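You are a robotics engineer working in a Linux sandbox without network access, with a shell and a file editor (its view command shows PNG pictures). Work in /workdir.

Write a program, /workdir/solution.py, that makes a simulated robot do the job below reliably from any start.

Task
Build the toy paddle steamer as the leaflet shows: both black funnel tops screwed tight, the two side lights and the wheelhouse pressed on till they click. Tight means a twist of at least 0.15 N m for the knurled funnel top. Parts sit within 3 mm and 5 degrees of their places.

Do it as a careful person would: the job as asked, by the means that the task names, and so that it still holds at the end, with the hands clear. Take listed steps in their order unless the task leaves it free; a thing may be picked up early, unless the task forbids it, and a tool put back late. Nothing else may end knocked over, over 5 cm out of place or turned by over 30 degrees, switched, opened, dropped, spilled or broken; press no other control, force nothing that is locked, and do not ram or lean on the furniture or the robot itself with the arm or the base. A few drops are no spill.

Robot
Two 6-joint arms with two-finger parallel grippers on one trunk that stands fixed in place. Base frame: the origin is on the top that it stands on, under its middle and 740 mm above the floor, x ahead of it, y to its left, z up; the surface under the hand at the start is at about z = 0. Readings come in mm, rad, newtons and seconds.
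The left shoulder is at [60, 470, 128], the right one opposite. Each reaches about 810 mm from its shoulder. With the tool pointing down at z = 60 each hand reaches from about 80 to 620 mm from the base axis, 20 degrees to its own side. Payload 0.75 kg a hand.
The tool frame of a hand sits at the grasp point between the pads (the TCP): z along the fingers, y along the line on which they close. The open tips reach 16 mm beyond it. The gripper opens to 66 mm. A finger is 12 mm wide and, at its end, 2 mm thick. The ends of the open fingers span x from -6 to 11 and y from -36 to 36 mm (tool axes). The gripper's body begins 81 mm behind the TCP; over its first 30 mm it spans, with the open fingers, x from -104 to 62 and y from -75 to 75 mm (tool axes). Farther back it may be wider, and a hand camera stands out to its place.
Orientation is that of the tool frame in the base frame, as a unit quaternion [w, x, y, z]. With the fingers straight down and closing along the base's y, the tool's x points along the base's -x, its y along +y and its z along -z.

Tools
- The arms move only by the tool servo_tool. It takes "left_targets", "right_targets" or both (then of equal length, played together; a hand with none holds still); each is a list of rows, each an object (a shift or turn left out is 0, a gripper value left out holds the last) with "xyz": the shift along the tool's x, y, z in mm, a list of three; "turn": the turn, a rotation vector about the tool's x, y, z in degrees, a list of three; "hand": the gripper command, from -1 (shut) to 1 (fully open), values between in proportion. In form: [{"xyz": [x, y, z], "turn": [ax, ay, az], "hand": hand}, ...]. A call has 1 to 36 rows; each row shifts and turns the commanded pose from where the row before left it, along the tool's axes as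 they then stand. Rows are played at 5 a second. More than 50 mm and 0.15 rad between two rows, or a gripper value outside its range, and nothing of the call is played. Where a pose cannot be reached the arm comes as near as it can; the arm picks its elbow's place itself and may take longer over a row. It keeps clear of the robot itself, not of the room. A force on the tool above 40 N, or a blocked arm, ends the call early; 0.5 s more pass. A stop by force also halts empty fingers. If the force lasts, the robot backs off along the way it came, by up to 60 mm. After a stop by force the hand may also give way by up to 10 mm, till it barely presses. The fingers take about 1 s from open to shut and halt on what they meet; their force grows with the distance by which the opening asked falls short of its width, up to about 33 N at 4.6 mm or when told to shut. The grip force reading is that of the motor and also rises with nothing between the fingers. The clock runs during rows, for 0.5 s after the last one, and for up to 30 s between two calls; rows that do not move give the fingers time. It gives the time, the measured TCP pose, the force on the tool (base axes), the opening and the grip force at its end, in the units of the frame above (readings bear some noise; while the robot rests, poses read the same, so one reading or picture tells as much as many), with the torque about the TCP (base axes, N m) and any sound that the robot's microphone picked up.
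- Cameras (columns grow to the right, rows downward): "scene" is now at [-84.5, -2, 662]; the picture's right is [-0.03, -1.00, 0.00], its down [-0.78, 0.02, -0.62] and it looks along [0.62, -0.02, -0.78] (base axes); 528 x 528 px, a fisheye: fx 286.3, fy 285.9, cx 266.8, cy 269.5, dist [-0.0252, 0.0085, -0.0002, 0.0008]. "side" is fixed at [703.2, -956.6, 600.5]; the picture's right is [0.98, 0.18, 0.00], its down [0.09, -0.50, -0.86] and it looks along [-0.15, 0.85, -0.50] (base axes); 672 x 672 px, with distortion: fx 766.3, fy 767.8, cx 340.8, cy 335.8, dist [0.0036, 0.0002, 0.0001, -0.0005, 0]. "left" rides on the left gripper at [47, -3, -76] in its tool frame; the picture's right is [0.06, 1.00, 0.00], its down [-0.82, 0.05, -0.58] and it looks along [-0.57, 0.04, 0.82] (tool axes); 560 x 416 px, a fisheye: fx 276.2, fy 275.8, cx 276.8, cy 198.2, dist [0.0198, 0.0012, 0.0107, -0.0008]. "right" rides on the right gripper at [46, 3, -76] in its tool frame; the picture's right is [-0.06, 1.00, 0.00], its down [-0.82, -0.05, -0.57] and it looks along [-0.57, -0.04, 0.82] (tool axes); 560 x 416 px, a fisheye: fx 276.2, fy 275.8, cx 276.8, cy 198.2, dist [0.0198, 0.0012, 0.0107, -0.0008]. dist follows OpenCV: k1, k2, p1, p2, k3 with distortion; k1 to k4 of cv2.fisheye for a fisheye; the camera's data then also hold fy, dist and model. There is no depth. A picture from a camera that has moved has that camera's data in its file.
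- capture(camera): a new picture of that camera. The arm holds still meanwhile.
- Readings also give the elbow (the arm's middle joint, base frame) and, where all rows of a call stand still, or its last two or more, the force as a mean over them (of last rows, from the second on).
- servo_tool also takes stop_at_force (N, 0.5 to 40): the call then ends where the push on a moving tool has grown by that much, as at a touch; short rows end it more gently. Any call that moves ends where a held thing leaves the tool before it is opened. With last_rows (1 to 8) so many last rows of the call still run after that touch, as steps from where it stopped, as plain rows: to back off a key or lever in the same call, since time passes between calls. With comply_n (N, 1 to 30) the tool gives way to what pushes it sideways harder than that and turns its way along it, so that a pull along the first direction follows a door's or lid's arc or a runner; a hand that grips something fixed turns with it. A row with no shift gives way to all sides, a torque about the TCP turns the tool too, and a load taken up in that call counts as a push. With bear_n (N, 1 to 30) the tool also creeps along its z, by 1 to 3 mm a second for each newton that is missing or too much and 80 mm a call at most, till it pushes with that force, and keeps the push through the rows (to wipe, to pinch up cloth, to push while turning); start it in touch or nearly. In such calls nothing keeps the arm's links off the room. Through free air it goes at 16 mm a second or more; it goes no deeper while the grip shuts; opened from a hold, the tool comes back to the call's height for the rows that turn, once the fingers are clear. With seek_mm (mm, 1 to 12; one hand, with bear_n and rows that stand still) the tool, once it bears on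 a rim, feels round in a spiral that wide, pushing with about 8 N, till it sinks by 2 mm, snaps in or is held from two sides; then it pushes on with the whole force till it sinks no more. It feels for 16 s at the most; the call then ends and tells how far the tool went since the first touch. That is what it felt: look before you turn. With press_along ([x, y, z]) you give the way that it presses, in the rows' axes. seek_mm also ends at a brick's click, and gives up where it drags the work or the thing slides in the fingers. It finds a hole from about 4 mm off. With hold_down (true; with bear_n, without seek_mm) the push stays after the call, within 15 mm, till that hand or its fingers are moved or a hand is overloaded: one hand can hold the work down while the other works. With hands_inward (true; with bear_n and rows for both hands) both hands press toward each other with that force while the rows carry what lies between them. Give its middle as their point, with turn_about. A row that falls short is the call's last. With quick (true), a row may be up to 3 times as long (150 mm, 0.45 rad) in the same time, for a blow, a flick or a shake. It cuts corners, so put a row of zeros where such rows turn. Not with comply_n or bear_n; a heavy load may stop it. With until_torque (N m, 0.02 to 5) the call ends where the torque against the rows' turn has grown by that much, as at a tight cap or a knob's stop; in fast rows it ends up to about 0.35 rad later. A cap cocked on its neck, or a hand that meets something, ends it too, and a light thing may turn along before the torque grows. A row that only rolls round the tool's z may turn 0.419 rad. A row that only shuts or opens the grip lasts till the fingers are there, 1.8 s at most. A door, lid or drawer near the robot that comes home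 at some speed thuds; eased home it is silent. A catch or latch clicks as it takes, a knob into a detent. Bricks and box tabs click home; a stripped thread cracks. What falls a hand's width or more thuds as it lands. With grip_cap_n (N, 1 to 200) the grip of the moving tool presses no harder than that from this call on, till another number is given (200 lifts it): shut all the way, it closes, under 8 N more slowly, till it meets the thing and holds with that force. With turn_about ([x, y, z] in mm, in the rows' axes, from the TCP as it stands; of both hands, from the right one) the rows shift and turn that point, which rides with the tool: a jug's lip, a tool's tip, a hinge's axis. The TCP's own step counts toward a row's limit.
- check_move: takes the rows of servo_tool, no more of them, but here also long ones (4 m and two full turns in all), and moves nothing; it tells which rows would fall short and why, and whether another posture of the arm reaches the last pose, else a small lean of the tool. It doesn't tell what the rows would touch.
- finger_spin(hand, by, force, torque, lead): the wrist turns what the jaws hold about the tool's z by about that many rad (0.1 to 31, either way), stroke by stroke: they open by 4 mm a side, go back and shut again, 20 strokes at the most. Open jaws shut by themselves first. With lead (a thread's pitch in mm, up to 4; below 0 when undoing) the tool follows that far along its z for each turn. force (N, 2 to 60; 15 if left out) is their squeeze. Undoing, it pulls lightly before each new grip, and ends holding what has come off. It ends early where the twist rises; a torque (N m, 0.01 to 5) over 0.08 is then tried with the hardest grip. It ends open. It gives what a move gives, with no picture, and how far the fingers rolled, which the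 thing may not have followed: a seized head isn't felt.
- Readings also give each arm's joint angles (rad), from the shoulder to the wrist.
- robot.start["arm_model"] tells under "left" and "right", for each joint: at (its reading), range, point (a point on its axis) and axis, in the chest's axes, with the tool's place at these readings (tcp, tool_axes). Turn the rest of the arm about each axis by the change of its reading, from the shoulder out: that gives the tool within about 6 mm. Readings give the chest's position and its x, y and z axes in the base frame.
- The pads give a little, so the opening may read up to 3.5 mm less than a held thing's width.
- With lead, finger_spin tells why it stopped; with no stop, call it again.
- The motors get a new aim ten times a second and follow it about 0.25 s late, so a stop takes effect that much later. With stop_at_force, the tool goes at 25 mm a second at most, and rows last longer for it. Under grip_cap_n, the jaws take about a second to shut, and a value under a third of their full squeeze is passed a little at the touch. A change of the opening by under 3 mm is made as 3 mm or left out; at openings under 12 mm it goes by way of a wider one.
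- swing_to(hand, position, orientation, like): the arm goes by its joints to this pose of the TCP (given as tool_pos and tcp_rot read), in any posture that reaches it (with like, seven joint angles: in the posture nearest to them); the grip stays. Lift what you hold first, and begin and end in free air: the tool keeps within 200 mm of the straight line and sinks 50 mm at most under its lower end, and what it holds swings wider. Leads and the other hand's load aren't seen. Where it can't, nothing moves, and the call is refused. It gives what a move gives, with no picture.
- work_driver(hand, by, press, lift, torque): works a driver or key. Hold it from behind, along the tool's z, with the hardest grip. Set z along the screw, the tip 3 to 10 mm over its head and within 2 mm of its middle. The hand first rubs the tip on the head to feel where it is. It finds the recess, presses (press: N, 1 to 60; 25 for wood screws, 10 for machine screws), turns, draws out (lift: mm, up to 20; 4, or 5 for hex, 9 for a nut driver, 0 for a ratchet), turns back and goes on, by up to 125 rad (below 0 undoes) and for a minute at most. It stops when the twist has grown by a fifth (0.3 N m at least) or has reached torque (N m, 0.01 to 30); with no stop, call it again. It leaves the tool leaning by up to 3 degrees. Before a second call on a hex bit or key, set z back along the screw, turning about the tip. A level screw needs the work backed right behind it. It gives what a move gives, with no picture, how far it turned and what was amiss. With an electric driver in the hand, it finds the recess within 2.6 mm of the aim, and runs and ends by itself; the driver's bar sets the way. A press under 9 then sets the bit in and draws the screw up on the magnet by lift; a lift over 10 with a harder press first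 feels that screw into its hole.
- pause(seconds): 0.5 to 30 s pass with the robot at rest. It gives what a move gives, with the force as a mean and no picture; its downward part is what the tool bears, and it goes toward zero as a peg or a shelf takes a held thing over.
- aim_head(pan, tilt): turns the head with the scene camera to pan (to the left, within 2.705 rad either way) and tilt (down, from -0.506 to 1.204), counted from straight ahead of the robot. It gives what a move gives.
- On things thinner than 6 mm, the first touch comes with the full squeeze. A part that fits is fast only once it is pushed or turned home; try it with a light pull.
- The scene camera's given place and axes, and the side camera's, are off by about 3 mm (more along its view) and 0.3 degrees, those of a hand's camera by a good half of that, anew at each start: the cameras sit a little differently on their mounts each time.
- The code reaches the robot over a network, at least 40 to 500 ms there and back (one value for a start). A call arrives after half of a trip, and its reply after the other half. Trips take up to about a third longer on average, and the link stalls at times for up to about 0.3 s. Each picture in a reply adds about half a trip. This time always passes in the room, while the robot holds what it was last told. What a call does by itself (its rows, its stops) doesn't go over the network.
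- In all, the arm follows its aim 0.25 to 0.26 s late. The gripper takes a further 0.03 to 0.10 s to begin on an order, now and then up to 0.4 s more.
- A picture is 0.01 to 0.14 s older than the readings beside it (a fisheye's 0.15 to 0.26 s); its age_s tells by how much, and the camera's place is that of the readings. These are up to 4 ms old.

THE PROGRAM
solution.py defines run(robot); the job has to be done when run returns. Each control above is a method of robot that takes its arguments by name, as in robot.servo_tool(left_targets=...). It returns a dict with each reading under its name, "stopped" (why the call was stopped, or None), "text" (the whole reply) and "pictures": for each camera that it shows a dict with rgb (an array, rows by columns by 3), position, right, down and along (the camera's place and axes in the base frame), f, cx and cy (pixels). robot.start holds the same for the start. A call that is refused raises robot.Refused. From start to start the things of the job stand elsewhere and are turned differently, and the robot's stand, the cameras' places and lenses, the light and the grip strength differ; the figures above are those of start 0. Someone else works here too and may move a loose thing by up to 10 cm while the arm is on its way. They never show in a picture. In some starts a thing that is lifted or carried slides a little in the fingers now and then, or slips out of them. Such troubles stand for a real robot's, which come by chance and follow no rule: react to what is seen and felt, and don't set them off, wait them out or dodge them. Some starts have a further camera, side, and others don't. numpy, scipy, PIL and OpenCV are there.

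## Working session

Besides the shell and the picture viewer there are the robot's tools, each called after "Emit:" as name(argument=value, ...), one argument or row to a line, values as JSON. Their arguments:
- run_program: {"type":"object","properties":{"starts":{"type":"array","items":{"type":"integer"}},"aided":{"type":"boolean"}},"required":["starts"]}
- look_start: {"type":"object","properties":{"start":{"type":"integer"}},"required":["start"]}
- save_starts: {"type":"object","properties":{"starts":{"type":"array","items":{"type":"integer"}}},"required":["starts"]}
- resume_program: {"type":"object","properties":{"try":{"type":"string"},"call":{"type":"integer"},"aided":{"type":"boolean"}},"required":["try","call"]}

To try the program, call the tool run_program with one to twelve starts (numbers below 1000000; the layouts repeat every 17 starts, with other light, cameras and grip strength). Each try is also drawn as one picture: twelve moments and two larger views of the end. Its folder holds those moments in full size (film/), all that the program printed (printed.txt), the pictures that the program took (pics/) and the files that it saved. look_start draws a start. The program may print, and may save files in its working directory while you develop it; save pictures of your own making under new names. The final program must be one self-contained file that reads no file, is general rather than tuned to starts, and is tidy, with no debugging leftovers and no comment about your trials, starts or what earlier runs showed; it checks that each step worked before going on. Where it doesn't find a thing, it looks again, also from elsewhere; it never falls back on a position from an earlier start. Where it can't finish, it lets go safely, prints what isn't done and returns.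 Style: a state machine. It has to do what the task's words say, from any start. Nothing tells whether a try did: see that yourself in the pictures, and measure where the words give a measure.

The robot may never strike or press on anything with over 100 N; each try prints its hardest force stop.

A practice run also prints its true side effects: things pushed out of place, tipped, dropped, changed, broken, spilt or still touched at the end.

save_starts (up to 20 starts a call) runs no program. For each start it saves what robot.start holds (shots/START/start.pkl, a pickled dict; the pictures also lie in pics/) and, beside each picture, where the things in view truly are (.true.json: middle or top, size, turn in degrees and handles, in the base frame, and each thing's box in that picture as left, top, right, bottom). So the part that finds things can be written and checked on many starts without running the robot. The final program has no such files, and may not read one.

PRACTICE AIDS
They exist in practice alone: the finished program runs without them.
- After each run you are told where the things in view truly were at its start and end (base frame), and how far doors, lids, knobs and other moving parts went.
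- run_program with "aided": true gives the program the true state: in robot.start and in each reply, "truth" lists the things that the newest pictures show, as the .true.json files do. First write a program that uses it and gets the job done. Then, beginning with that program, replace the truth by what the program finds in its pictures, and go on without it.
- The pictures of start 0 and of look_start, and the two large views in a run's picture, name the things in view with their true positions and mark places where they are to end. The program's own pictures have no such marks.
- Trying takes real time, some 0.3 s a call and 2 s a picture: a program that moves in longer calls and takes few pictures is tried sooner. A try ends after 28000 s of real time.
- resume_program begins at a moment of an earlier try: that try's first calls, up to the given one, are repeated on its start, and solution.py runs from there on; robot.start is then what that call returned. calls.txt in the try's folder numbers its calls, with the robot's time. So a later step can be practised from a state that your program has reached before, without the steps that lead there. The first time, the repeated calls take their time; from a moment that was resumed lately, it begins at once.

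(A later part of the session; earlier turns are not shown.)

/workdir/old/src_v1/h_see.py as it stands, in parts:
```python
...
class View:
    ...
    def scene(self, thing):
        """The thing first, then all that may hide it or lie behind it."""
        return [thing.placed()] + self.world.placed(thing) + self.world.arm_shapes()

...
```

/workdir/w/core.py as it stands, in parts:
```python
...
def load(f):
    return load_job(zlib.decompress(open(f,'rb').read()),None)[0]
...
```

```bash
cd /workdir; cat w/build.py w/dev.py w/xskip.py w/x2.py; ls runs/015_start10 | grep state; ls runs/015_start6 | grep state
```

```text
import glob,sys,base64
src=''.join(open(f).read() for f in sorted(glob.glob('/workdir/src/[a-z]_*.py')))
import os,pickle
def when(a):
    n=int(os.path.basename(a)[1:5]);f=open(os.path.dirname(a)+'/calls.pkl','rb');t=0
    while True:
        try: c=pickle.load(f)
        except EOFError: return t
        if c[0]>n: return t
        t=float(c[3].get('t',t))
args=sys.argv[1:]
if 'final' not in args:
    src+=open('/workdir/w/dev.py').read()
    for a in args:
        if a.endswith('.pkl'): src+='\nRESUME = {**(RESUME or {}), %r: %r}\n'%(when(a),base64.b64encode(open(a,'rb').read()).decode())
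        elif a.endswith('.py'): src+='\n'+open(a).read()
        else: src+='\ndef dev_stop(job, name):\n    return %s\n'%a
compile(src,'solution.py','exec');open('/workdir/solution.py','w').write(src);print(len(src.split('\n')),'lines')


# ======================= development layer =======================
import base64, io, os, pickle, sys, time, traceback, zlib
np.set_printoptions(precision=1, suppress=True, linewidth=220)
DEV = dict(calls=0, t=0.0, log=[], pics=0, states=0, F=dict(left=0, right=0))
def dlog(*a):
    with open("dev.txt", "a") as f:
        print("[%d %.0f]" % (DEV["calls"], DEV["t"]), *a, file=f)
def shared_objects():
    out = {}
    for name, kind in THINGS.items():
        out["k" + name] = kind
    for n, step in enumerate(STEPS):
        out["s%d" % n] = step
    return out
class DevPickler(pickle.Pickler):
    def __init__(self, f):
        super().__init__(f); self.ids = {id(v): k for k, v in shared_objects().items()}
    def persistent_id(self, o):
        if isinstance(o, Spy): return "robot"
        return self.ids.get(id(o))
    def reducer_override(self, o):
        if isinstance(o, type) and globals().get(o.__name__) is o and o.__module__ == Job.__module__:
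            return (eval, ("__import__('builtins').DEVNS[%r]" % o.__name__,))
        return NotImplemented
class DevUnpickler(pickle.Unpickler):
    def __init__(self, f, robot):
        super().__init__(f); self.robot = robot
    def persistent_load(self, k):
        return self.robot if k == "robot" else shared_objects()[k]
import builtins
builtins.DEVNS = globals()
def dump_job(job, state):
    f = io.BytesIO(); DevPickler(f).dump((job, state, DEV["calls"], DEV["pics"])); return f.getvalue()
def load_job(data, robot):
    return DevUnpickler(io.BytesIO(data), robot).load()
class Spy:
    def __init__(self, robot):
        self.robot, self.start, self.Refused = robot, robot.start, robot.Refused
    def __getattr__(self, name):
        def call(**k):
            r = getattr(self.robot, name)(**k)
            DEV["calls"] += 1; DEV["t"] = r.get("t", DEV["t"])
            if "left_ft_force" in r: DEV["F"] = {h: np.array(r[h + "_ft_force"]) for h in ("left", "right")}
            light = {a: b for a, b in r.items() if a != "pictures"}
            if name == "capture":
                light["pictures"] = {c: {a: b for a, b in p.items() if a != "rgb"} for c, p in r["pictures"].items()}
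            with open("calls.pkl", "ab") as f: pickle.dump((DEV["calls"], name, k, light), f)
            odd = [l for l in r["text"].split("\n") if any(w in l.lower() for w in ("sound", "reach", "click", "thud", "heard", "short"))]
            if r.get("stopped") or odd or name == "finger_spin": dlog("   !!", name, r.get("stopped"), odd if name != "finger_spin" else r["text"][:260].replace("\n", "|"))
            return r
        return call
def draw(view, k=2):
    im = cv2.resize((np.clip(view.picture.rgb, 0, 1)[:, :, ::-1] * 255).astype(np.uint8), None, fx=k, fy=k, interpolation=cv2.INTER_CUBIC)
    for th, f in view.fits.items():
        if not f.count: continue
        for p, dd, ww in zip(f.outline.pixels, f.misfit, f.sure):
            cv2.circle(im, tuple(int(round(v * k + (k - 1) / 2)) for v in p), 1, (0, 0, 255) if ww == 0 else (0, 255, 0) if abs(dd) < .8 else (255, 0, 255), -1)
        p = f.outline.pixels.mean(0) * k
        cv2.putText(im, f'{th.name[:9]} {f.score:.2f}', (int(p[0]) + 8, int(p[1])), 0, .45, (0, 255, 255) if f.good else (0, 0, 255), 1, cv2.LINE_AA)
    return im
def brief(view):
    return " ".join(f'{th.name.replace(" ", "")[:7]}:{f.score:.2f}{"" if f.good else "!"}' for th, f in view.fits.items() if f.count)
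def wrap_method(cls, name, after, before=None):
    old = getattr(cls, name)
    def new(self, *a, **k):
        pre = before(self, *a, **k) if before else None
        out = old(self, *a, **k)
        after(self, out, pre, *a, **k)
        return out
    new.__name__ = name
    setattr(cls, name, new)
def after_look(job, view, pre, arm):
    DEV["pics"] += 1
    cv2.imwrite("v%03d.jpg" % DEV["pics"], draw(view), [cv2.IMWRITE_JPEG_QUALITY, 88])
    now = {t.name for t in job.world.known()}
    dlog("  look v%03d" % DEV["pics"], arm.name, brief(view), *(["+%s" % sorted(now - pre)] if now - pre else []), *(["-%s" % sorted(pre - now)] if pre - now else []))
def before_look(job, arm):
    open("w%03d.pkl" % (DEV["pics"] + 1), "wb").write(zlib.compress(dump_job(job, "look"), 1))
    return {t.name for t in job.world.known()}
wrap_method(Job, "look", after_look, before_look)
def off(drive, T):
    return apply(drive.arm.tool.pose(), TIP) - apply(T, TIP)
wrap_method(Drive, "slide", lambda d, o, p, T, *a, **k: dlog("    slide", d.arm.name[0], "by", -p, "off", off(d, T), "ang %.0f" % (1000 * norm(difference(T, d.arm.tool.pose())[3:])), "F", DEV["F"][d.arm.name], *([] if k.get("free", True) else ["touch"])), lambda d, T, *a, **k: off(d, T))
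wrap_method(Drive, "travel", lambda d, o, p, path, *a, **k: dlog("    travel", d.arm.name[0], len(path), "at", d.arm.tool.pose()[:3, 3].round(), "q", (d.arm.q * 100).round().astype(int), "off", off(d, d.arm.frames(path[-1])[2]), "bias", (d.bias * 1000).round().astype(int)))
wrap_method(Drive, "push", lambda d, o, p, pt, f, *a, **k: dlog("    push", f, "moved", d.arm.tool.pose()[:3, 3] - p, "F", DEV["F"][d.arm.name]), lambda d, *a, **k: d.arm.tool.pose()[:3, 3])
wrap_method(Drive, "fix_aim", lambda d, o, p: dlog("    fix_aim"))
wrap_method(Planner, "peek", lambda s, T, p, arm, over: dlog("  peek", difference(T, over) * (1, 1, 1, 57, 57, 57)))
wrap_method(Drive, "fingers", lambda d, o, p, w: dlog("    fingers", round(float(w), 1), "->", d.arm.width))
def say_carry(c):
    if c is None: return "None"
    T = c.thing.pose() @ c.grip
    return f"{c.thing.name} {c.arm.name} cost {c.cost:.1f} lean {np.degrees(np.arccos(-T[2, 2])):.0f} griptilt {np.degrees(np.arccos(np.clip(-c.grip[2, 2], -1, 1))):.0f} w {c.width} at {T[:3, 3].round()} stop {None if c.stop is None else (c.stop[:3, 3].round(), c.stop[:3, 2].round(1))}"
wrap_method(Planner, "carry", lambda s, c, p, step: dlog("  plan", say_carry(c), "%.1fs" % (time.process_time() - p)), lambda *a: time.process_time())
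def stations(course):
    return None if course is None else (len(course), [np.r_[T[:2, 3], np.degrees(heading(T[:3, 0]))].round() for T in course[[0, -1]]])
wrap_method(Harbour, "course", lambda s, c, p, steps: dlog("  course", stations(c), "cost now %.1f" % s.costs(s.now[None], steps)[0], "%.1fs" % (time.process_time() - p)), lambda *a: time.process_time())
wrap_method(Harbour, "towing", lambda s, c, p, *a: dlog("  towing", say_carry(c[0]), stations(c[1])))
wrap_method(View, "reconsider", lambda s, c, p, th: c and dlog("  FLIPPED", th.name))
def seat_errors(job):
    out = []
    for step in STEPS:
        th = job.world.things[step.part]
        if th.rides_on(job.world.hull):
            seat = job.world.seat(step)
            out.append((step.part, job.world.hull.pose()[:3, :3].T @ (th.pose()[:3, 3] - seat[:3, 3]), round(float(np.degrees(between(th.pose()[:3, 2], seat[:3, 2]))), 1)))
    return out
def dev_run(job, state):
    began = time.time()
    while state:
        name = state.__name__
        DEV["states"] += 1
        open("s%04d_%s.pkl" % (DEV["calls"], name), "wb").write(zlib.compress(dump_job(job, name), 1))
        dlog(name.upper(), job.todo[0].part if job.todo else "", "try", job.tries)
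        if dev_stop(job, name): break
        try:
            state = state()
        except Setback as e:
            dlog("SETBACK", e); print("setback", DEV["calls"], name, job.todo[0].part if job.todo else "", str(e)[:70])
            state = job.recover
        pass
    dlog("END", seat_errors(job))
    print("t %.0f calls %d pics %d real %.0f left %d" % (DEV["t"], DEV["calls"], DEV["pics"], time.time() - began, len(job.todo)))
def dev_stop(job, name):
    return False
RESUME = None
def run(robot):
    spy = Spy(robot)
    try:
        if RESUME:
            job, name, DEV["calls"], DEV["pics"] = load_job(zlib.decompress(base64.b64decode(RESUME[min(RESUME, key=lambda t: abs(t - robot.start["t"]))])), spy)
            job.setbacks = 0
            for arm in job.world.arms:
                if arm.name + "_width" in robot.start: arm.note(robot.start)
        else:
            job, name = Job(spy), "survey"
        dev_run(job, getattr(job, name))
    except Exception:
        dlog(traceback.format_exc()); print(traceback.format_exc()[-600:])
wrap_method(Drive, "settle", lambda d, o, p, T, tol, point=TIP, *a, **k: dlog("    settled", tol, "in", DEV["calls"] - p, "off", apply(d.arm.tool.pose(), point) - apply(T, point), "ang %.0f" % (1000 * norm(difference(T, d.arm.tool.pose())[3:]))), lambda *a, **k: DEV["calls"])
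wrap_method(Job, "lower", lambda j, o, p, rim, end: dlog("  lower from %.1f to %.1f" % (rim, end), o, "h %.1f" % j.height(), "xy", (j.part.pose() - j.world.seat(j.step))[:2, 3]))
wrap_method(View, "hunt", lambda v, o, p, th: dlog("  hunt", th.name, v.saw(th), station(th.pose())))
def say_seat(w, out, pre, step):
    th, seat = w.things[step.part], w.seat(step)
    dlog("  seated", out, w.hull.pose()[:3, :3].T @ (th.pose()[:3, 3] - seat[:3, 3]), round(float(np.degrees(between(th.pose()[:3, 2], seat[:3, 2]))), 1))
wrap_method(World, "seated", say_seat)
def dev_stop(job, name):
    if name == "choose" and job.tries >= 5 and job.todo:
        dlog("SKIP", job.step.part); print("skip", job.step.part); job.todo.pop(0); job.tries = job.tows = 0
    return name == "insert" and job.step.fastening == SCREWED or job.setbacks >= 9 or DEV["t"] > 1100
def dev_run(job, state):
    arm, drive = job.arm, job.drive
    job.line_up(9, np.zeros(3))
    drive.slide(raised(arm.tool.pose(), 7 - job.height()), 3, free=False)
    def rep(tag):
        dlog(tag, "h %.1f" % job.height(), (job.part.pose() - job.world.seat(job.step))[:2, 3], drive.force)
    job.check_hold(); rep("seen")
    down = (arm.tool.pose()[:3, :3].T @ -UP).tolist()
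    r = drive.call("servo_tool", **{arm.name + "_targets": [{}] * 3}, bear_n=12, seek_mm=4, press_along=down)
    dlog(r["text"][:330]); dlog([k for k in r if "left" not in k and "right" not in k]); rep("seek")
    job.check_hold(); rep("seen")
```

```bash
cd /workdir; ls runs/015_start10 | grep '^s0' | tail -20; ls runs/015_start6 | grep '^s0' | tail -20; ls runs/015_start3 | grep '^s0' | tail; cd w; export OPENBLAS_NUM_THREADS=1; timeout 500 python fake.py 014_start6 2>&1 | tail -30
```

```text
s0405_take.pkl
s0413_insert.pkl
s0416_recover.pkl
s0423_insert.pkl
s0426_recover.pkl
s0433_set_down.pkl
s0442_choose.pkl
s0442_inspect.pkl
s0445_take.pkl
s0454_insert.pkl
s0457_recover.pkl
s0464_insert.pkl
s0467_recover.pkl
s0474_set_down.pkl
s0483_choose.pkl
s0483_inspect.pkl
s0486_take.pkl
s0493_insert.pkl
s0496_recover.pkl
s0503_insert.pkl
s0223_insert.pkl
s0243_press.pkl
s0251_release.pkl
s0253_verify.pkl
s0258_choose.pkl
s0258_inspect.pkl
s0262_take.pkl
s0272_insert.pkl
s0275_recover.pkl
s0282_insert.pkl
s0285_recover.pkl
s0292_set_down.pkl
s0303_choose.pkl
s0303_inspect.pkl
s0306_take.pkl
s0318_insert.pkl
s0322_recover.pkl
s0329_insert.pkl
s0332_recover.pkl
s0339_set_down.pkl
s0624_recover.pkl
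s0631_set_down.pkl
s0641_choose.pkl
s0641_inspect.pkl
s0645_take.pkl
s0653_insert.pkl
s0656_recover.pkl
s0663_insert.pkl
s0666_recover.pkl
s0673_set_down.pkl
014_start6 t 789 looks 113 cpu 51 T boiR2 padR1 s greL1 s redL1 decR3 cabR2 rooR1 T afuL1 ffuL1 T atoL1 ftoL1 wheL1 saiL1 capL3 lifL2 masL1 
```

```bash
cd /workdir; cat src/g_arm.py src/f_belief.py
```

```text
# ---------------------------------------------------------------------------
# The arms: kinematics, bulk, and what is known of their errors
# ---------------------------------------------------------------------------

UPPER_ARM, FOREARM, HAND = np.array([59.5, 0, 300]), 300.0, 199.8
LOWEST = np.array([-2.2, -1.7, 0.45, -2.9, 0.3, -2.9])
HIGHEST = np.array([2.2, 1.17, 2.9, 2.9, 2.08, 2.9])
STIFFNESS = np.array([43, 265, 227, 10.4, 90, 10.4]) * 1000
WANDER = sigmas(0.5, 0.0018)
FULL_OPENING = 66.0
TIP = np.array([PAD_MIDDLE, 0, 16])


def chain(q):
    """The frames of the six joints and of the tool, from the shoulder."""
    frames, T = [], np.eye(4)
    links = [(0, 0, 0), (0, 0, 0), UPPER_ARM, (0, 0, FOREARM), (0, 0, 0), (0, 0, 0)]
    for joint, (axis, link) in enumerate(zip((2, 1, 1, 2, 1, 2), links)):
        T = T @ pose(link) @ turn(axis, q[..., joint])
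        frames.append(T)
    return frames + [T @ pose((0, 0, HAND))]


def joint_twists(frames):
    """Each joint's motion as a twist about the origin, one column for each."""
    axes = np.array([T[:3, axis] for T, axis in zip(frames, (2, 1, 1, 2, 1, 2))])
    return np.hstack([np.cross([T[:3, 3] for T in frames[:6]], axes), axes]).T


def solve(T):
    """Joint angles for tool poses given from the shoulder; the elbow is straight where they are too far."""
    wrist = T[..., :3, 3] - HAND * T[..., :3, 2]
    upper, crook = norm(UPPER_ARM), np.arctan2(UPPER_ARM[0], UPPER_ARM[2])
    bend = np.arccos(np.clip(((wrist ** 2).sum(-1) - upper ** 2 - FOREARM ** 2) / (2 * upper * FOREARM), -1, 1))
    swivel = heading(wrist)
    shoulder = (np.arctan2(np.hypot(wrist[..., 0], wrist[..., 1]), wrist[..., 2]) - crook
                - np.arctan2(FOREARM * np.sin(bend), upper + FOREARM * np.cos(bend)))
    M = turn(1, -shoulder - bend - crook) @ turn(2, -swivel) @ T
    return np.stack([swivel, shoulder, bend + crook, np.arctan2(M[..., 1, 2], M[..., 0, 2]),
                     np.arccos(np.clip(M[..., 2, 2], -1, 1)), np.arctan2(M[..., 2, 1], -M[..., 2, 0])], -1)


# A finger's sections: (z, least x, most x, inner y, outer y), with y counted from the opening.
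FINGER = np.array([(16, -1.6, 8.6, 0, 0.1), (-14, -12.7, 14.2, 3.1, 14.5), (-40, -22.3, 19.1, 5.7, 27),
                   (-46, -27.5, 27, 6.6, 28.5), (-81, -22, 25, 8, 28.5)])
HAND_BOXES = [((-25, 22), (-75, 75), (-108, -81)), ((-38, 18), (-30, 30), (-170, -87)),
              ((-22, 22), (-32, 32), (-222, -170)), ((-114, -61), (-23, 23), (-139, -93)),
              ((-65, -35), (-12, 12), (-135, -112)), ((42, 62), (-10, 10), (-94, -74)),
              ((20, 50), (-10, 10), (-110, -88))]


def finger_blocks(side, opening, tip_paint, margin):
    corners = [[(x, side * (y + opening / 2), row[0]) for x in row[1:3] for y in row[3:]] for row in FINGER]
    return [Block(corners[0] + corners[1], tip_paint, margin=margin, spacing=1),
            Block(corners[1] + corners[2], UNSEEN, margin=margin, spacing=20),
            Block(corners[2] + corners[3] + corners[4], UNSEEN, margin=2 * margin, spacing=20)]


def hand_balls():
    """Balls (x, y, z, radius, side) that cover the hand; a side of +1 or -1 moves with that finger."""
    balls = []
    for z in (15.4, 11, 5, -2, -10, -19, -29, -40, -52, -68):
        low, high, inner, outer = (np.interp(-z, -FINGER[:, 0], FINGER[:, k]) for k in range(1, 5))
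        radius = max(1, (outer - inner) / 2)
        for x in np.linspace(low + radius, high - radius, 2 if z > 6 else 3):
            balls += [(x, side * (inner + radius), z - max(0, z + radius - 16), radius, side) for side in (-1, 1)]
    for spans in HAND_BOXES:
        half = min(14, *((high - low) / 2 for low, high in spans))
        steps = [np.linspace(low + half, high - half, int((high - low) / (1.7 * half) + 0.3)) for low, high in spans]
        balls += [(*centre, 1.2 * half, 0) for centre in zip(*grid(*steps))]
    return np.array(balls)


BALLS = hand_balls()
PALM = Shape(*(box(*spans, UNSEEN, spacing=30) for spans in HAND_BOXES))
FINGERS = {side: Shape(*finger_blocks(side, 0, UNSEEN, 0.6)) for side in (-1, 1)}
OPEN_FINGERS = Shape(*finger_blocks(-1, FULL_OPENING, BLACK, 0), *finger_blocks(1, FULL_OPENING, BLACK, 0))
LINK = Shape(rod(36, -30, 320, UNSEEN, spacing=30))
UPPER_BALLS = np.array([(0, 0, z, 24) for z in range(80, 241, 32)] + [(5, 0, 290, 50), (55, 0, 300, 55)], float)
FORE_BALLS = np.array([(0, 0, z, 36) for z in (60, 100, 140, 180, 220, 260, 300)], float)
LINK_RADII = np.r_[UPPER_BALLS[:, 3], FORE_BALLS[:, 3]] + 8


def hand_centres(opening):
    """The balls' centres in the tool's frame, for one opening or for many."""
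    return BALLS[:, :3] + np.multiply.outer(opening, np.outer(BALLS[:, 4], [0, 0.5, 0]))


class Joints(Frame):
    """The tool's pose from the shoulder: joint angles as read, plus unknown offsets."""

    def __init__(self, belief, base):
        super().__init__(belief, base, sigma=np.array([0.025, 0.025, 0.03, 0.05, 0.05, 0.05]))
        self.read, self.offset = np.zeros(6), np.zeros(6)

    def own_slope(self, above):
        return joint_twists([above @ T for T in chain(self.read + self.offset)])

    def nudge(self, change):
        self.offset = self.offset + change
        self.local = chain(self.read + self.offset)[6]


class Arm:
    """Where an arm, its tool and its camera truly are; angles are counted as the motors read them."""

    def __init__(self, belief, name, start):
        self.name, self.side = name, 1 if name == "left" else -1
        self.shoulder = pose((60, 470 * self.side, 128))
        self.base = Frame(belief, None, self.shoulder, sigmas(5, 0.01))
        self.joints = Joints(belief, self.base)
        self.tool = Frame(belief, self.joints, sigma=WANDER)
        mount = inverse(self.read_pose(start)) @ camera_pose(start["pictures"][name])
        self.camera = Frame(belief, self.tool, mount, sigmas(2, 0.005))
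        self.mount = mount
        self.held, self.calibrated = None, False
        self.note(start)

    def read_pose(self, reply):
        w, x, y, z = reply[self.name + "_tcp_rot"]
        return pose(reply[self.name + "_tool_pos"], Rotation.from_quat([x, y, z, w]).as_matrix())

    def note(self, reply):
        self.width, self.readings = reply[self.name + "_width"], reply[self.name + "_joint angles"]
        self.note_pose(self.read_pose(reply))

    def note_pose(self, read_pose):
        """Takes a new reading; what the arm's model misses is forgotten as the posture changes."""
        q = solve(inverse(self.shoulder) @ read_pose)
        kept = np.exp(-(norm(q - self.joints.read) / 0.5) ** 1.3)
        self.joints.read = q
        self.joints.nudge(0)
        tool, cov = self.tool, self.tool.belief.cov
        tool.local = nudged(np.eye(4), kept * difference(tool.local, np.eye(4)))
        cov[tool.span] *= kept
        cov[:, tool.span] *= kept
        tool.loosen(WANDER * np.sqrt(1 - kept ** 2))

    @property
    def q(self):
        return self.joints.read

    def angles(self, T):
        """The readings at which the tool truly has these poses."""
        return solve(inverse(self.base.local) @ T @ inverse(self.tool.local)) - self.joints.offset

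    def frames(self, q):
        """The true frames of the upper arm, the forearm and the tool at these readings."""
        frames = chain(q + self.joints.offset)
        return [self.base.local @ T for T in (frames[1], frames[2], frames[6] @ self.tool.local)]

    def link_centres(self, q):
        upper, fore, _ = self.frames(q)
        return np.concatenate([apply(upper, UPPER_BALLS[:, :3]), apply(fore, FORE_BALLS[:, :3])], -2)

    def leeway(self, q):
        """How far these postures are from the nearest end of a joint, or from a straight elbow."""
        return np.minimum(np.minimum(q - LOWEST, HIGHEST - q).min(-1), q[..., 2] + self.joints.offset[2] - 0.4)

    def placed(self):
        upper, fore, tool = self.frames(self.q)
        return [(LINK, upper), (LINK, fore), (PALM, tool)] + [
            (shape, tool @ pose((0, side * self.width / 2, 0))) for side, shape in FINGERS.items()]


# ---------------------------------------------------------------------------
# Belief: one Kalman filter over the arms' errors, the cameras and all things
# ---------------------------------------------------------------------------

class Belief:
    """The joint uncertainty of all frames; each frame keeps its own best guess."""

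    def __init__(self):
        self.frames = []
        self.cov = np.zeros((0, 0))

    def enrol(self, frame):
        self.frames.append(frame)
        self.cov = np.pad(self.cov, (0, 6))
        return slice(len(self.cov) - 6, len(self.cov))

    def relative(self, thing, camera):
        """How the errors move a thing, about its own origin, in a camera's axes."""
        about = twist_map(thing.pose()[:3, 3], camera.pose()[:3, :3])
        return np.linalg.solve(about, thing.slope() - camera.slope())

    def learn(self, slope, noise, weight, pull):
        """Takes in a measurement of slope @ errors, given as information matrix and vector.

        A large correction leaves a little doubt behind, as the slopes hold only nearby.
        """
        shared = self.cov @ slope.T
        gain = shared @ np.linalg.inv(np.eye(len(slope)) + weight @ (slope @ shared + noise))
        self.cov -= gain @ weight @ shared.T
        self.cov = (self.cov + self.cov.T) / 2
        change = gain @ pull
        self.cov += np.diag((0.06 * change) ** 2)
        for frame in self.frames:
            frame.nudge(change[frame.span])


class Frame:
    """An uncertain pose, relative to a parent frame or to the robot's base."""

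    def __init__(self, belief, parent=None, local=np.eye(4), sigma=0.0):
        self.belief, self.span = belief, belief.enrol(self)
        self.put(parent, local, sigma)

    def put(self, parent, local, sigma, axes=np.eye(3)):
        self.parent, self.local = parent, local
        self.belief.cov[self.span] = self.belief.cov[:, self.span] = 0
        self.loosen(sigma, axes)

    def loosen(self, sigma, axes=np.eye(3)):
        root = twist_map(np.zeros(3), axes) * sigma
        self.belief.cov[self.span, self.span] += root @ root.T

    def pose(self):
        return self.local if self.parent is None else self.parent.pose() @ self.local

    def rides_on(self, other):
        return self.parent is not None and (self.parent is other or self.parent.rides_on(other))

    def slope(self):
        """How the errors move this frame, as a twist about the base origin."""
        above = np.eye(4) if self.parent is None else self.parent.pose()
        slope = np.zeros((6, len(self.belief.cov))) if self.parent is None else self.parent.slope()
        slope[:, self.span] = self.own_slope(above)
        return slope

    def own_slope(self, above):
        return twist_map(apply(above, self.local[:3, 3]), above[:3, :3])

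    def nudge(self, change):
        self.local = nudged(self.local, change)


class Thing(Frame):
    def __init__(self, belief, name, kind):
        super().__init__(belief)
        self.name, self.kind = name, kind
        self.found, self.trust = False, 0.0

    def placed(self):
        return self.kind.shape, self.pose()

    def jolt(self):
        """How far a knock may shift it: on its floor, on the boat, or between the fingers."""
        if self.parent is None:
            return resting_sigmas(self.kind, self.local, 4) / (1, 1, 1, 1, 1, 3)
        return sigmas(2, 0.05) if isinstance(self.parent, Thing) else sigmas((3, 0.2, 3), (0.03, 0.2, 0.03))


def sigmas(shift, angle):
    return np.r_[np.broadcast_to(shift, 3), np.broadcast_to(angle, 3)].astype(float)


def resting_sigmas(kind, T, shift):
    """How far a thing that rests on a floor may be from a guess."""
    yaw = 0.001 if kind.round and abs(T[2, 2]) > 0.7 else 0.12 if kind.large else 0.3
    if kind in (DECK, ROOF):
        return sigmas((shift, shift, 5), (0.06, 0.06, yaw))
    if kind.round:
        return sigmas((shift, shift, 0.6), (0.02, 0.02, yaw))
    return sigmas((shift, shift, 0.3), (0.003, 0.003, yaw))
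```

```bash
cd /workdir; ls runs/015_start10 | grep '^s03[012]'; cd w; python build.py ../runs/015_start10/s0319_choose.pkl xskip.py
```

```text
s0307_press.pkl
s0315_release.pkl
s0317_verify.pkl
s0319_choose.pkl
s0319_inspect.pkl
s0323_take.pkl
2487 lines
```

Emit:
resume_program(
  try="015_start10",
  call=319,
)

```text
start 10: the program ran to its end; ended at 858 s after 272 calls; force stops 0; side effects: ps top is still touched; picture: runs/016_start10/film.png
truly, at the start (base frame, mm): steamer hull middle [526.0, -34.0, 68.0], turned 108.0 degrees; toy boiler middle [531.0, -280.0, 25.0], turned 90.0 degrees; paddle wheel middle [626.0, -282.0, 27.0], turned 90.0 degrees; steamer deck middle [368.0, -380.0, 26.0], turned -46.0 degrees; steamer cabin middle [625.0, -414.0, 21.0], turned 90.0 degrees; cabin roof middle [530.0, -403.0, 21.0], turned 90.0 degrees; steamer funnel middle [378.0, 168.0, 20.0], turned -16.0 degrees; steamer funnel middle [446.0, 315.0, 24.0], turned -40.0 degrees; life ring middle [610.0, 223.0, 9.0], turned 134.0 degrees; flag mast middle [458.0, 357.0, 54.0], turned 90.0 degrees; toy captain middle [547.0, 175.0, 19.0], turned -40.0 degrees; toy sailor middle [504.0, 336.0, 23.0], turned -6.0 degrees; knurled funnel top middle [519.0, 233.0, 12.0], turned 90.0 degrees; knurled funnel top middle [469.0, 250.0, 12.0], turned 62.0 degrees; red side light middle [544.0, 351.0, 12.0], turned 126.0 degrees; green side light middle [519.0, 279.0, 12.0], turned 114.0 degrees
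truly, at the end (base frame, mm): steamer hull middle [369.0, 131.0, 68.0], turned 102.0 degrees; toy boiler middle [372.0, 116.0, 41.0], turned 170.0 degrees; paddle wheel middle [398.0, -10.0, 29.0], turned 102.0 degrees; steamer deck middle [365.0, 154.0, 48.0], turned 102.0 degrees; steamer cabin middle [368.0, 137.0, 59.0], turned 101.0 degrees; cabin roof middle [369.0, 137.0, 85.0], turned 100.0 degrees; steamer funnel middle [378.0, 89.0, 104.0], turned 122.0 degrees; steamer funnel middle [367.0, 144.0, 104.0], turned -144.0 degrees; life ring middle [610.0, 223.0, 9.0], turned 134.0 degrees; flag mast middle [458.0, 357.0, 54.0], turned 90.0 degrees; toy captain middle [547.0, 175.0, 19.0], turned -40.0 degrees; toy sailor middle [504.0, 336.0, 23.0], turned -6.0 degrees; knurled funnel top middle [518.0, 231.0, 37.0], turned 90.0 degrees; knurled funnel top middle [469.0, 250.0, 12.0], turned 62.0 degrees; red side light middle [321.0, 164.0, 46.0], turned 31.0 degrees; green side light middle [400.0, 181.0, 46.0], turned 65.0 degrees
t 857 calls 591 pics 105 real 1603 left 7
```

```bash
cd /workdir; grep -v "^\S* \S*     \(slide\|travel\|settled\|fingers\)" runs/016_start10/dev.txt | cut -c1-220 | head -120
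```

```text
[319 0] CHOOSE deck try 0
[319 0]   course None cost now 4.0 0.5s
[319 0] INSPECT deck try 1
[323 492]   look v061 right deck:0.82 hull:0.40 roof:0.62 cabin:0.68 paddlew:0.49 boiler:0.60 bigtray:0.39
[323 492]   plan deck right cost 2.7 lean 15 griptilt 10 w 58.4 at [ 350. -367.   28.] stop None 0.8s
[323 492] TAKE deck try 1
[326 498]   look v062 right deck:0.83 roof:0.61 cabin:0.51 bigtray:0.61
[333 506]   look v063 right deck:0.66 roof:0.59 cabin:0.39! bigtray:0.51
[333 506] INSERT deck try 1
[335 514]   peek [-20.    0.2  -0.    0.    0.  -51.3]
[338 518]   look v064 right hull:0.57 deck:0.66 paddlew:0.65 foretop:0.95 wheelho:0.59 sailor:0.61 smalltr:0.65 bigtray:0.54
[341 521]   look v065 right deck:0.51 mast:0.46 forefun:0.61 foretop:0.94 sailor:0.63
[344 524]   look v066 right deck:0.50 mast:0.44 forefun:0.56 foretop:0.95 sailor:0.52
[358 540]   lower from 101.5 to 8.0 True h 8.5 xy [1.  0.6]
[358 540] RELEASE deck try 1
[360 543] VERIFY deck try 1
[362 544]   look v067 right hull:0.58 deck:0.73 boiler:0.38! aftfunn:0.56 mast:0.43 forefun:0.66 redligh:0.77 greenli:0.64 foretop:0.94 sailor:0.56 smalltr:0.43
[362 544]   seated True [ 0.2 -0.8  0.6] 0.1
[362 544] CHOOSE cabin try 0
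[362 544]   course None cost now 3.3 0.5s
[362 544] INSPECT cabin try 1
[365 551]   look v068 right cabin:0.74 roof:0.62 bigtray:0.49
[365 551]   plan cabin right cost 1.3 lean 10 griptilt 10 w 46.4 at [ 624. -423.   39.] stop None 0.2s
[365 551] TAKE cabin try 1
[368 556]   look v069 right roof:0.69 cabin:0.82 hull:0.50 deck:0.21! mast:0.28! aftfunn:0.44! forefun:0.57 bigtray:0.65 smalltr:0.57
[375 564]   look v070 right cabin:0.67 roof:0.84 mast:0.28! forefun:0.60 bigtray:0.66 smalltr:0.50
[375 564] INSERT cabin try 1
[377 572]   peek [-60.    0.5  -0.1  -0.   -0.   -0. ]
[380 574]   look v071 right cabin:0.62 hull:0.51 deck:0.74 greenli:0.78 smalltr:0.25!
[383 578]   look v072 right cabin:0.59 mast:0.44 forefun:0.61 foretop:0.94 sailor:0.52 smalltr:0.53
[386 580]   look v073 right cabin:0.60 mast:0.49 forefun:0.62 sailor:0.69 smalltr:0.66
[392 587]     push 5 moved [-0.1 -1.9 -5.7] F [-2.7 -3.8  0.1]
[397 594]   lower from 93.5 to 0.0 True h 0.9 xy [ 0.4 -0.5]
[397 594] RELEASE cabin try 1
[399 597] VERIFY cabin try 1
[401 598]   look v074 right hull:0.55 cabin:0.85 mast:0.38! aftfunn:0.58 forefun:0.64 redligh:0.65 greenli:0.58 foretop:0.95 sailor:0.58 smalltr:0.42
[401 598]   seated True [0.1 0.  0.6] 0.6
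[401 598] CHOOSE roof try 0
[401 598]   course None cost now 3.0 0.4s
[401 598] INSPECT roof try 1
[404 605]   look v075 right roof:0.65 bigtray:0.59
[404 605]   plan roof right cost 1.2 lean 10 griptilt 10 w 56.0 at [ 529. -412.   30.] stop None 0.5s
[404 605] TAKE roof try 1
[407 610]   look v076 right roof:0.68 hull:0.35 deck:0.14! cabin:0.53 mast:0.23! aftfunn:0.27! forefun:0.47! bigtray:0.68 smalltr:0.67
[413 618]   hunt hull False [347.2 -12.5   1.6]
[413 618]   look v077 right roof:0.75 hull:0.26! deck:0.23! cabin:0.57 mast:0.38! aftfunn:0.28! forefun:0.49 bigtray:0.70 smalltr:0.56
[413 618] INSERT roof try 1
[415 626]   peek [-20.    0.1  -0.    0.   -0.  -51.3]
[418 630]   look v078 right hull:0.51 roof:0.68 deck:0.67 paddlew:0.66 foretop:0.95 wheelho:0.68 sailor:0.59 smalltr:0.74 bigtray:0.52
[421 633]   look v079 right roof:0.67 mast:0.45 forefun:0.64 foretop:0.95 sailor:0.62 smalltr:0.47
[424 636]   look v080 right roof:0.68 mast:0.45 forefun:0.67 foretop:0.96 sailor:0.64 smalltr:0.12!
[430 642]     push 5 moved [ 0.4 -1.1 -5.6] F [-2.9 -3.2  0.8]
[432 644]     push 5 moved [-0.1 -0.3 -0.6] F [-6.3 -9.2  3.2]
[432 644]   lower from 59.5 to 0.0 False h 48.6 xy [1.8 0.8]
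[435 646]   look v081 right roof:0.67 mast:0.39! forefun:0.66 foretop:0.95 sailor:0.61 smalltr:0.52
[439 650]   look v082 right roof:0.72 mast:0.46 forefun:0.65 foretop:0.95 sailor:0.58 smalltr:0.39
[447 657]     push 5 moved [0. 0. 0.] F [2.  4.5 9.1]
[447 657]   lower from 48.6 to 0.0 False h 48.6 xy [-0.8  1.7]
[450 659]   look v083 right roof:0.72 mast:0.41 forefun:0.63 foretop:0.97 sailor:0.61 smalltr:0.31!
[456 667]     push 5 moved [ 0.2 -1.5 -4.6] F [1.7 3.5 3.1]
[458 669]     push 5 moved [-0.2 -0.6 -1.2] F [1.9 4.9 6.1]
[458 669]   lower from 48.6 to 0.0 True h 1.0 xy [-0.9 -0.1]
[458 669] RELEASE roof try 1
[460 673] VERIFY roof try 1
[462 674]   look v084 right hull:0.63 deck:0.49 roof:0.68 mast:0.36! aftfunn:0.64 forefun:0.67 redligh:0.71 greenli:0.62 foretop:0.95 sailor:0.62 smalltr:0.24!
[462 674]   seated True [-0.5 -0.1  1.6] 0.6
[462 674] CHOOSE aft funnel try 0
[462 674]   course (19, [array([347., -14.,  90.]), array([455.,  94.,  -0.])]) cost now 31.6 0.5s
[462 674] TOW aft funnel try 1
[462 674]   towing hull left cost 2.0 lean 20 griptilt 20 w 9.1 at [347.  14. 106.] stop None (19, [array([347., -14.,  90.]), array([455.,  94.,  -0.])])
[466 686]   look v085 left hull:0.55 deck:0.53 roof:0.76 cabin:0.40! paddlew:0.53 aftfunn:0.68 foretop:0.79 wheelho:0.76 afttop:0.83 sailor:0.63 redligh:0.49! bigtray:0.66 smalltr:0.29!
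[481 713]   look v086 left hull:0.61 deck:0.47 roof:0.74 cabin:0.34! paddlew:0.49 aftfunn:0.75 bigtray:0.58
[481 713] CHOOSE aft funnel try 0
[481 713]   course None cost now 26.4 0.4s
[481 713] INSPECT aft funnel try 1
[484 718]   look v087 left hull:0.55 deck:0.44 roof:0.71 cabin:0.25! paddlew:0.43 mast:0.72 forefun:0.79 aftfunn:0.82 foretop:0.88 wheelho:0.75 afttop:0.89 sailor:0.68 redligh:0.62 smalltr:0.56 bigtray:0.76
[484 718]   plan aft funnel left cost 0.8 lean 10 griptilt 10 w 23.6 at [377. 165.  37.] stop None 0.4s
[484 718] TAKE aft funnel try 1
[487 722]   look v088 left hull:0.69 deck:0.43 roof:0.83 cabin:0.23! paddlew:0.58 aftfunn:0.72 foretop:0.79 afttop:0.89 captain:0.58 smalltr:0.64 bigtray:0.73
[494 730]   look v089 left hull:0.64 deck:0.58 roof:0.83 aftfunn:0.68 foretop:0.72 captain:0.56 afttop:0.76 smalltr:0.70
[494 730] INSERT aft funnel try 1
[497 734]   look v090 left hull:0.71 deck:0.61 roof:0.58 aftfunn:0.80 wheelho:0.79 afttop:0.95 captain:0.47 liferin:0.91 redligh:0.39! bigtray:0.50 smalltr:0.68
[500 737]   look v091 left hull:0.67 deck:0.51 roof:0.58 aftfunn:0.77 wheelho:0.77 afttop:0.95 captain:0.56 liferin:0.90 redligh:0.48 bigtray:0.71 smalltr:0.51
[509 747]     push 5 moved [-0.5  0.2 -0.4] F [-4.9  6.4  5.7]
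[509 747]   lower from 52.5 to 0.0 True h 1.2 xy [0.1 0.3]
[509 747] RELEASE aft funnel try 1
[511 751] VERIFY aft funnel try 1
[513 752]   look v092 left hull:0.61 deck:0.61 roof:0.57 aftfunn:0.88 paddlew:0.73 wheelho:0.82 afttop:0.94 captain:0.57 liferin:0.89 redligh:0.49 foretop:0.95 bigtray:0.53 smalltr:0.55
[513 752]   seated True [-0.3 -0.1  1.1] 1.2
[513 752] CHOOSE fore funnel try 0
[513 752]   course (24, [array([455.,  93.,  -0.]), array([371., 117., 102.])]) cost now 28.2 0.3s
[513 752] TOW fore funnel try 1
[513 752]   towing hull left cost 1.9 lean 10 griptilt 10 w 9.1 at [484.  91. 106.] stop None (24, [array([455.,  93.,  -0.]), array([371., 117., 102.])])
[516 757]   look v093 left hull:0.61 deck:0.56 roof:0.65 cabin:0.50 aftfunn:0.82 paddlew:0.72 captain:0.16! redligh:0.57 bigtray:0.67 smalltr:0.54 -['captain']
[529 786]   look v094 left hull:0.62 deck:0.50 roof:0.71 cabin:0.62 aftfunn:0.72 paddlew:0.75 afttop:0.94 wheelho:0.81 redligh:0.66 liferin:0.81 smalltr:0.66
[529 786] CHOOSE fore funnel try 0
[529 786]   course None cost now 0.0 0.0s
[529 786] INSPECT fore funnel try 1
[532 790]   look v095 left hull:0.61 deck:0.47 roof:0.61 cabin:0.56 mast:0.64 foretop:0.94 forefun:0.81 wheelho:0.71 afttop:0.94 sailor:0.61 liferin:0.91 greenli:0.68 smalltr:0.61
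[532 790]   plan fore funnel left cost 0.9 lean 1 griptilt 0 w 23.6 at [447. 316.  41.] stop None 0.3s
[532 790] TAKE fore funnel try 1
[535 796]   look v096 left mast:0.63 foretop:0.91 forefun:0.70 afttop:0.91 wheelho:0.67 sailor:0.74 liferin:0.79 smalltr:0.65
[543 806]   look v097 left forefun:0.82 mast:0.75 foretop:0.94 afttop:0.91 wheelho:0.75 sailor:0.93 liferin:0.76 smalltr:0.68 captain:0.74 +['captain']
[543 806] INSERT fore funnel try 1
[546 812]   look v098 left hull:0.72 roof:0.63 deck:0.34! forefun:0.74 foretop:0.95 wheelho:0.82 afttop:0.96 sailor:0.74 captain:0.66 liferin:0.88 redligh:0.53 greenli:0.66 smalltr:0.62 bigtray:0.73
[549 814]   look v099 left hull:0.70 roof:0.60 deck:0.31! forefun:0.78 foretop:0.95 wheelho:0.80 afttop:0.96 sailor:0.75 captain:0.79 liferin:0.92 redligh:0.47! greenli:0.52! smalltr:0.42 bigtray:0.78
[560 827]     push 5 moved [ 0.1  0.  -0. ] F [-1.7  0.7  8.2]
[560 827]   lower from 52.5 to 0.0 False h 1.9 xy [-0.1  0.4]
[563 828]   look v100 left hull:0.67 roof:0.56 deck:0.36! forefun:0.73 aftfunn:0.67 foretop:0.93 wheelho:0.83 afttop:0.95 redligh:0.58 sailor:0.82 smalltr:0.62 bigtray:0.75
[566 832]     push 5 moved [-0.  0. -0.] F [-1.8  2.1  6.4]
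[566 832]   lower from 1.9 to 0.0 False h 1.6 xy [-0.  -0.1]
[569 834]   look v101 left hull:0.69 roof:0.57 deck:0.40! forefun:0.73 aftfunn:0.67 foretop:0.93 wheelho:0.81 afttop:0.96 redligh:0.56 sailor:0.79 smalltr:0.72 bigtray:0.75
[572 837]   lower from 1.6 to 0.0 True h 1.5 xy [ 0.7 -0.9]
[572 837] RELEASE fore funnel try 1
[574 840] VERIFY fore funnel try 1
[576 841]   look v102 left hull:0.67 roof:0.56 deck:0.29! aftfunn:0.78 forefun:0.88 foretop:0.95 wheelho:0.79 afttop:0.96 sailor:0.68 liferin:0.88 redligh:0.65 greenli:0.42! smalltr:0.76 bigtray:0.78
[576 841]   seated True [-0.5 -0.1  1.2] 0.4
[576 841] CHOOSE aft top try 0
[576 841]   course None cost now 0.0 0.0s
[576 841] INSPECT aft top try 1
```

View /workdir/runs/016_start10/film.png

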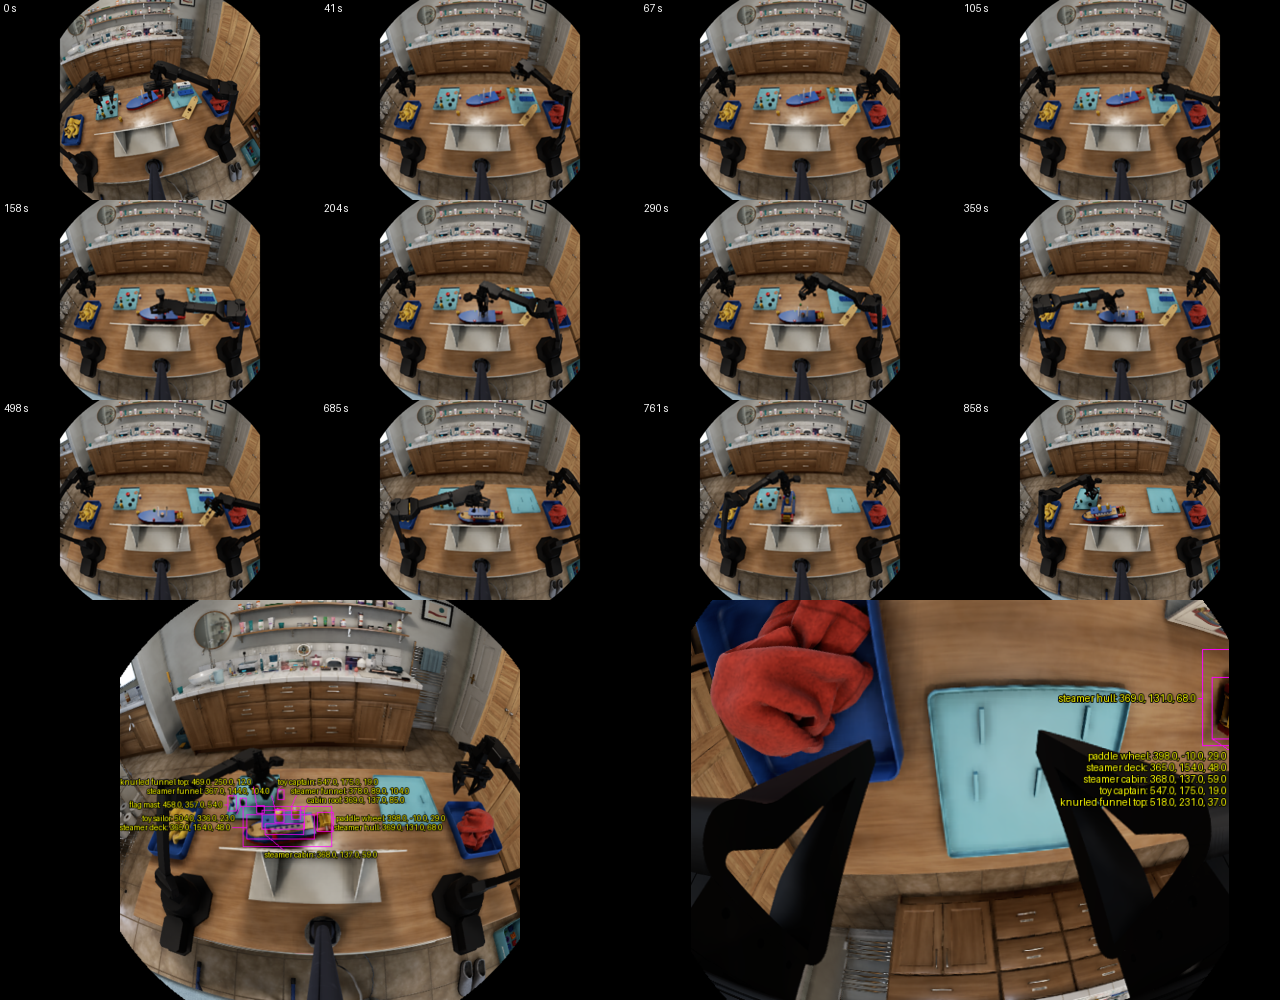

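```bash
cd /workdir; python - <<'E'
import json,glob
f=sorted(glob.glob('shots/*/pics/*scene.true.json'))[0]
d=json.load(open(f))
for t in (d if isinstance(d,list) else d.get('things',d)):
    print({k:v for k,v in t.items() if k not in('box',)})
E
ls runs/016_start10 | grep '^s05[7-9]'; tail -22 runs/016_start10/dev.txt | cut -c1-200; cat w/ed.py
```

```text
{'name': 'steamer hull', 'centre': [524.0, -23.0, 68.0], 'size': [318.0, 100.0, 135.0], 'yaw': 143.0, 'tilt': 0, 'foot_top_z': [0.0, 135.0]}
{'name': 'toy boiler', 'centre': [532.0, -278.0, 25.0], 'size': [28.0, 28.0, 41.0], 'yaw': 90.0, 'tilt': 0, 'foot_top_z': [4.0, 45.0]}
{'name': 'paddle wheel', 'centre': [627.0, -280.0, 27.0], 'size': [47.0, 47.0, 82.0], 'yaw': 90.0, 'tilt': 90, 'foot_top_z': [4.0, 51.0]}
{'name': 'steamer deck', 'centre': [432.0, -399.0, 27.0], 'size': [240.0, 58.0, 28.0], 'yaw': 85.0, 'tilt': 1, 'foot_top_z': [12.0, 42.0]}
{'name': 'steamer cabin', 'centre': [626.0, -412.0, 21.0], 'size': [134.0, 46.0, 34.0], 'yaw': 90.0, 'tilt': 0, 'foot_top_z': [4.0, 38.0]}
{'name': 'cabin roof', 'centre': [531.0, -401.0, 21.0], 'size': [146.0, 56.0, 18.0], 'yaw': 90.0, 'tilt': 0, 'foot_top_z': [12.0, 30.0]}
{'name': 'steamer funnel', 'centre': [458.0, 233.0, 24.0], 'size': [24.0, 23.0, 40.0], 'yaw': 90.0, 'tilt': 0, 'foot_top_z': [4.0, 44.0]}
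{'name': 'steamer funnel', 'centre': [389.0, 209.0, 20.0], 'size': [24.0, 23.0, 40.0], 'yaw': 140.0, 'tilt': 0, 'foot_top_z': [0.0, 40.0]}
{'name': 'life ring', 'centre': [576.0, 241.0, 9.0], 'size': [35.0, 33.0, 9.0], 'yaw': 177.0, 'tilt': 0, 'foot_top_z': [4.0, 13.0]}
{'name': 'flag mast', 'centre': [458.0, 357.0, 54.0], 'size': [18.0, 18.0, 100.0], 'yaw': 90.0, 'tilt': 0, 'foot_top_z': [4.0, 104.0]}
{'name': 'toy captain', 'centre': [486.0, 177.0, 19.0], 'size': [19.0, 19.0, 38.0], 'yaw': -132.0, 'tilt': 0, 'foot_top_z': [0.0, 38.0]}
{'name': 'toy sailor', 'centre': [524.0, 225.0, 23.0], 'size': [19.0, 19.0, 38.0], 'yaw': -68.0, 'tilt': 0, 'foot_top_z': [4.0, 42.0]}
{'name': 'knurled funnel top', 'centre': [631.0, 244.0, 12.0], 'size': [29.0, 29.0, 16.0], 'yaw': 57.0, 'tilt': 0, 'foot_top_z': [4.0, 20.0]}
{'name': 'knurled funnel top', 'centre': [534.0, 306.0, 12.0], 'size': [29.0, 29.0, 16.0], 'yaw': -166.0, 'tilt': 0, 'foot_top_z': [4.0, 20.0]}
{'name': 'red side light', 'centre': [615.0, 361.0, 12.0], 'size': [16.0, 16.0, 23.0], 'yaw': 22.0, 'tilt': 90, 'foot_top_z': [4.0, 20.0]}
{'name': 'green side light', 'centre': [581.0, 357.0, 12.0], 'size': [16.0, 16.0, 23.0], 'yaw': 153.0, 'tilt': 90, 'foot_top_z': [4.0, 20.0]}
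s0572_release.pkl
s0574_verify.pkl
s0576_choose.pkl
s0576_inspect.pkl
s0579_take.pkl
s0591_insert.pkl
[574 840] VERIFY fore funnel try 1
[576 841]   look v102 left hull:0.67 roof:0.56 deck:0.29! aftfunn:0.78 forefun:0.88 foretop:0.95 wheelho:0.79 afttop:0.96 sailor:0.68 liferin:0.88 redligh:0.65 greenli:0.42! smalltr:0.76 bigtray:0.78
[576 841]   seated True [-0.5 -0.1  1.2] 0.4
[576 841] CHOOSE aft top try 0
[576 841]   course None cost now 0.0 0.0s
[576 841] INSPECT aft top try 1
[577 844]     travel l 7 at [519. 236. 147.] q [-46  58  99  -2 157   5] off [0.  5.4 0.6] bias [  0  13 -17   1   5   6]
[579 845]   look v103 left hull:0.64 deck:0.72 cabin:0.66 roof:0.60 foretop:0.95 wheelho:0.78 afttop:0.93 paddlew:0.54 liferin:0.88 sailor:0.59 captain:0.73 smalltr:0.60
[579 845]   plan aft top left cost 1.0 lean 1 griptilt 0 w 28.5 at [519. 231.  23.] stop None 0.2s
[579 845] TAKE aft top try 1
[580 848]     travel l 5 at [521. 232.  57.] q [-46  64 119  -3 131  22] off [2.  1.1 3.5] bias [ -1  15 -16   1   4   6]
[582 849]   look v104 left hull:0.69 foretop:0.91 afttop:0.89 wheelho:0.70 captain:0.68 sailor:0.78 liferin:0.82 smalltr:0.54
[583 850]     slide l by [ -2.2  -0.6 -14.9] off [-1.1 -1.4 -1.8] ang 5 F [0.6 1.  2.7]
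[584 851]     settled 1.5 in 1 off [-1.2  0.4 -3.7] ang 12
[585 852]     slide l by [  1.1  -0.5 -14.3] off [ 0.8  1.6 -2. ] ang 4 F [ 1.3 -1.6  2.7]
[587 854]     slide l by [-0.1  0.2  3.1] off [-1.   0.4 -3.3] ang 9 F [ 8.5 -4.7 -3.4]
[587 854]     settled 0.9 in 2 off [-1.   0.4 -3.3] ang 9
[588 855]     fingers 0.0 -> 27.4
[589 856]     slide l by [-0. -0. 25.] off [-1.2 -0.5 -0.9] ang 7 F [ 0.9 -0.1 -4.6]
[591 857]   look v105 left hull:0.64 afttop:0.84 foretop:0.81 wheelho:0.69 captain:0.65 sailor:0.76 smalltr:0.61
[591 857] INSERT aft top try 1
[591 857] END [('boiler', array([ 0.3, -0.4, -0.3]), 0.1), ('paddle wheel', array([-0.2,  0.2, -0.3]), 179.9), ('green light', array([ 0.1,  0.3, -0.2]), 0.0), ('red light', array([-0.2,  0.4, -0. ]),
def sub(f,a,b,n=1):
    f='/workdir/src/'+f
    s=open(f).read(); assert s.count(a)>=1,(f,a); open(f,'w').write(s.replace(a,b) if n==0 else s.replace(a,b,n))
def cut(f,a,b,new):
    f='/workdir/src/'+f
    s=open(f).read(); i=s.index(a); j=s.index(b,i) if b else len(s); open(f,'w').write(s[:i]+new+s[j:])
```

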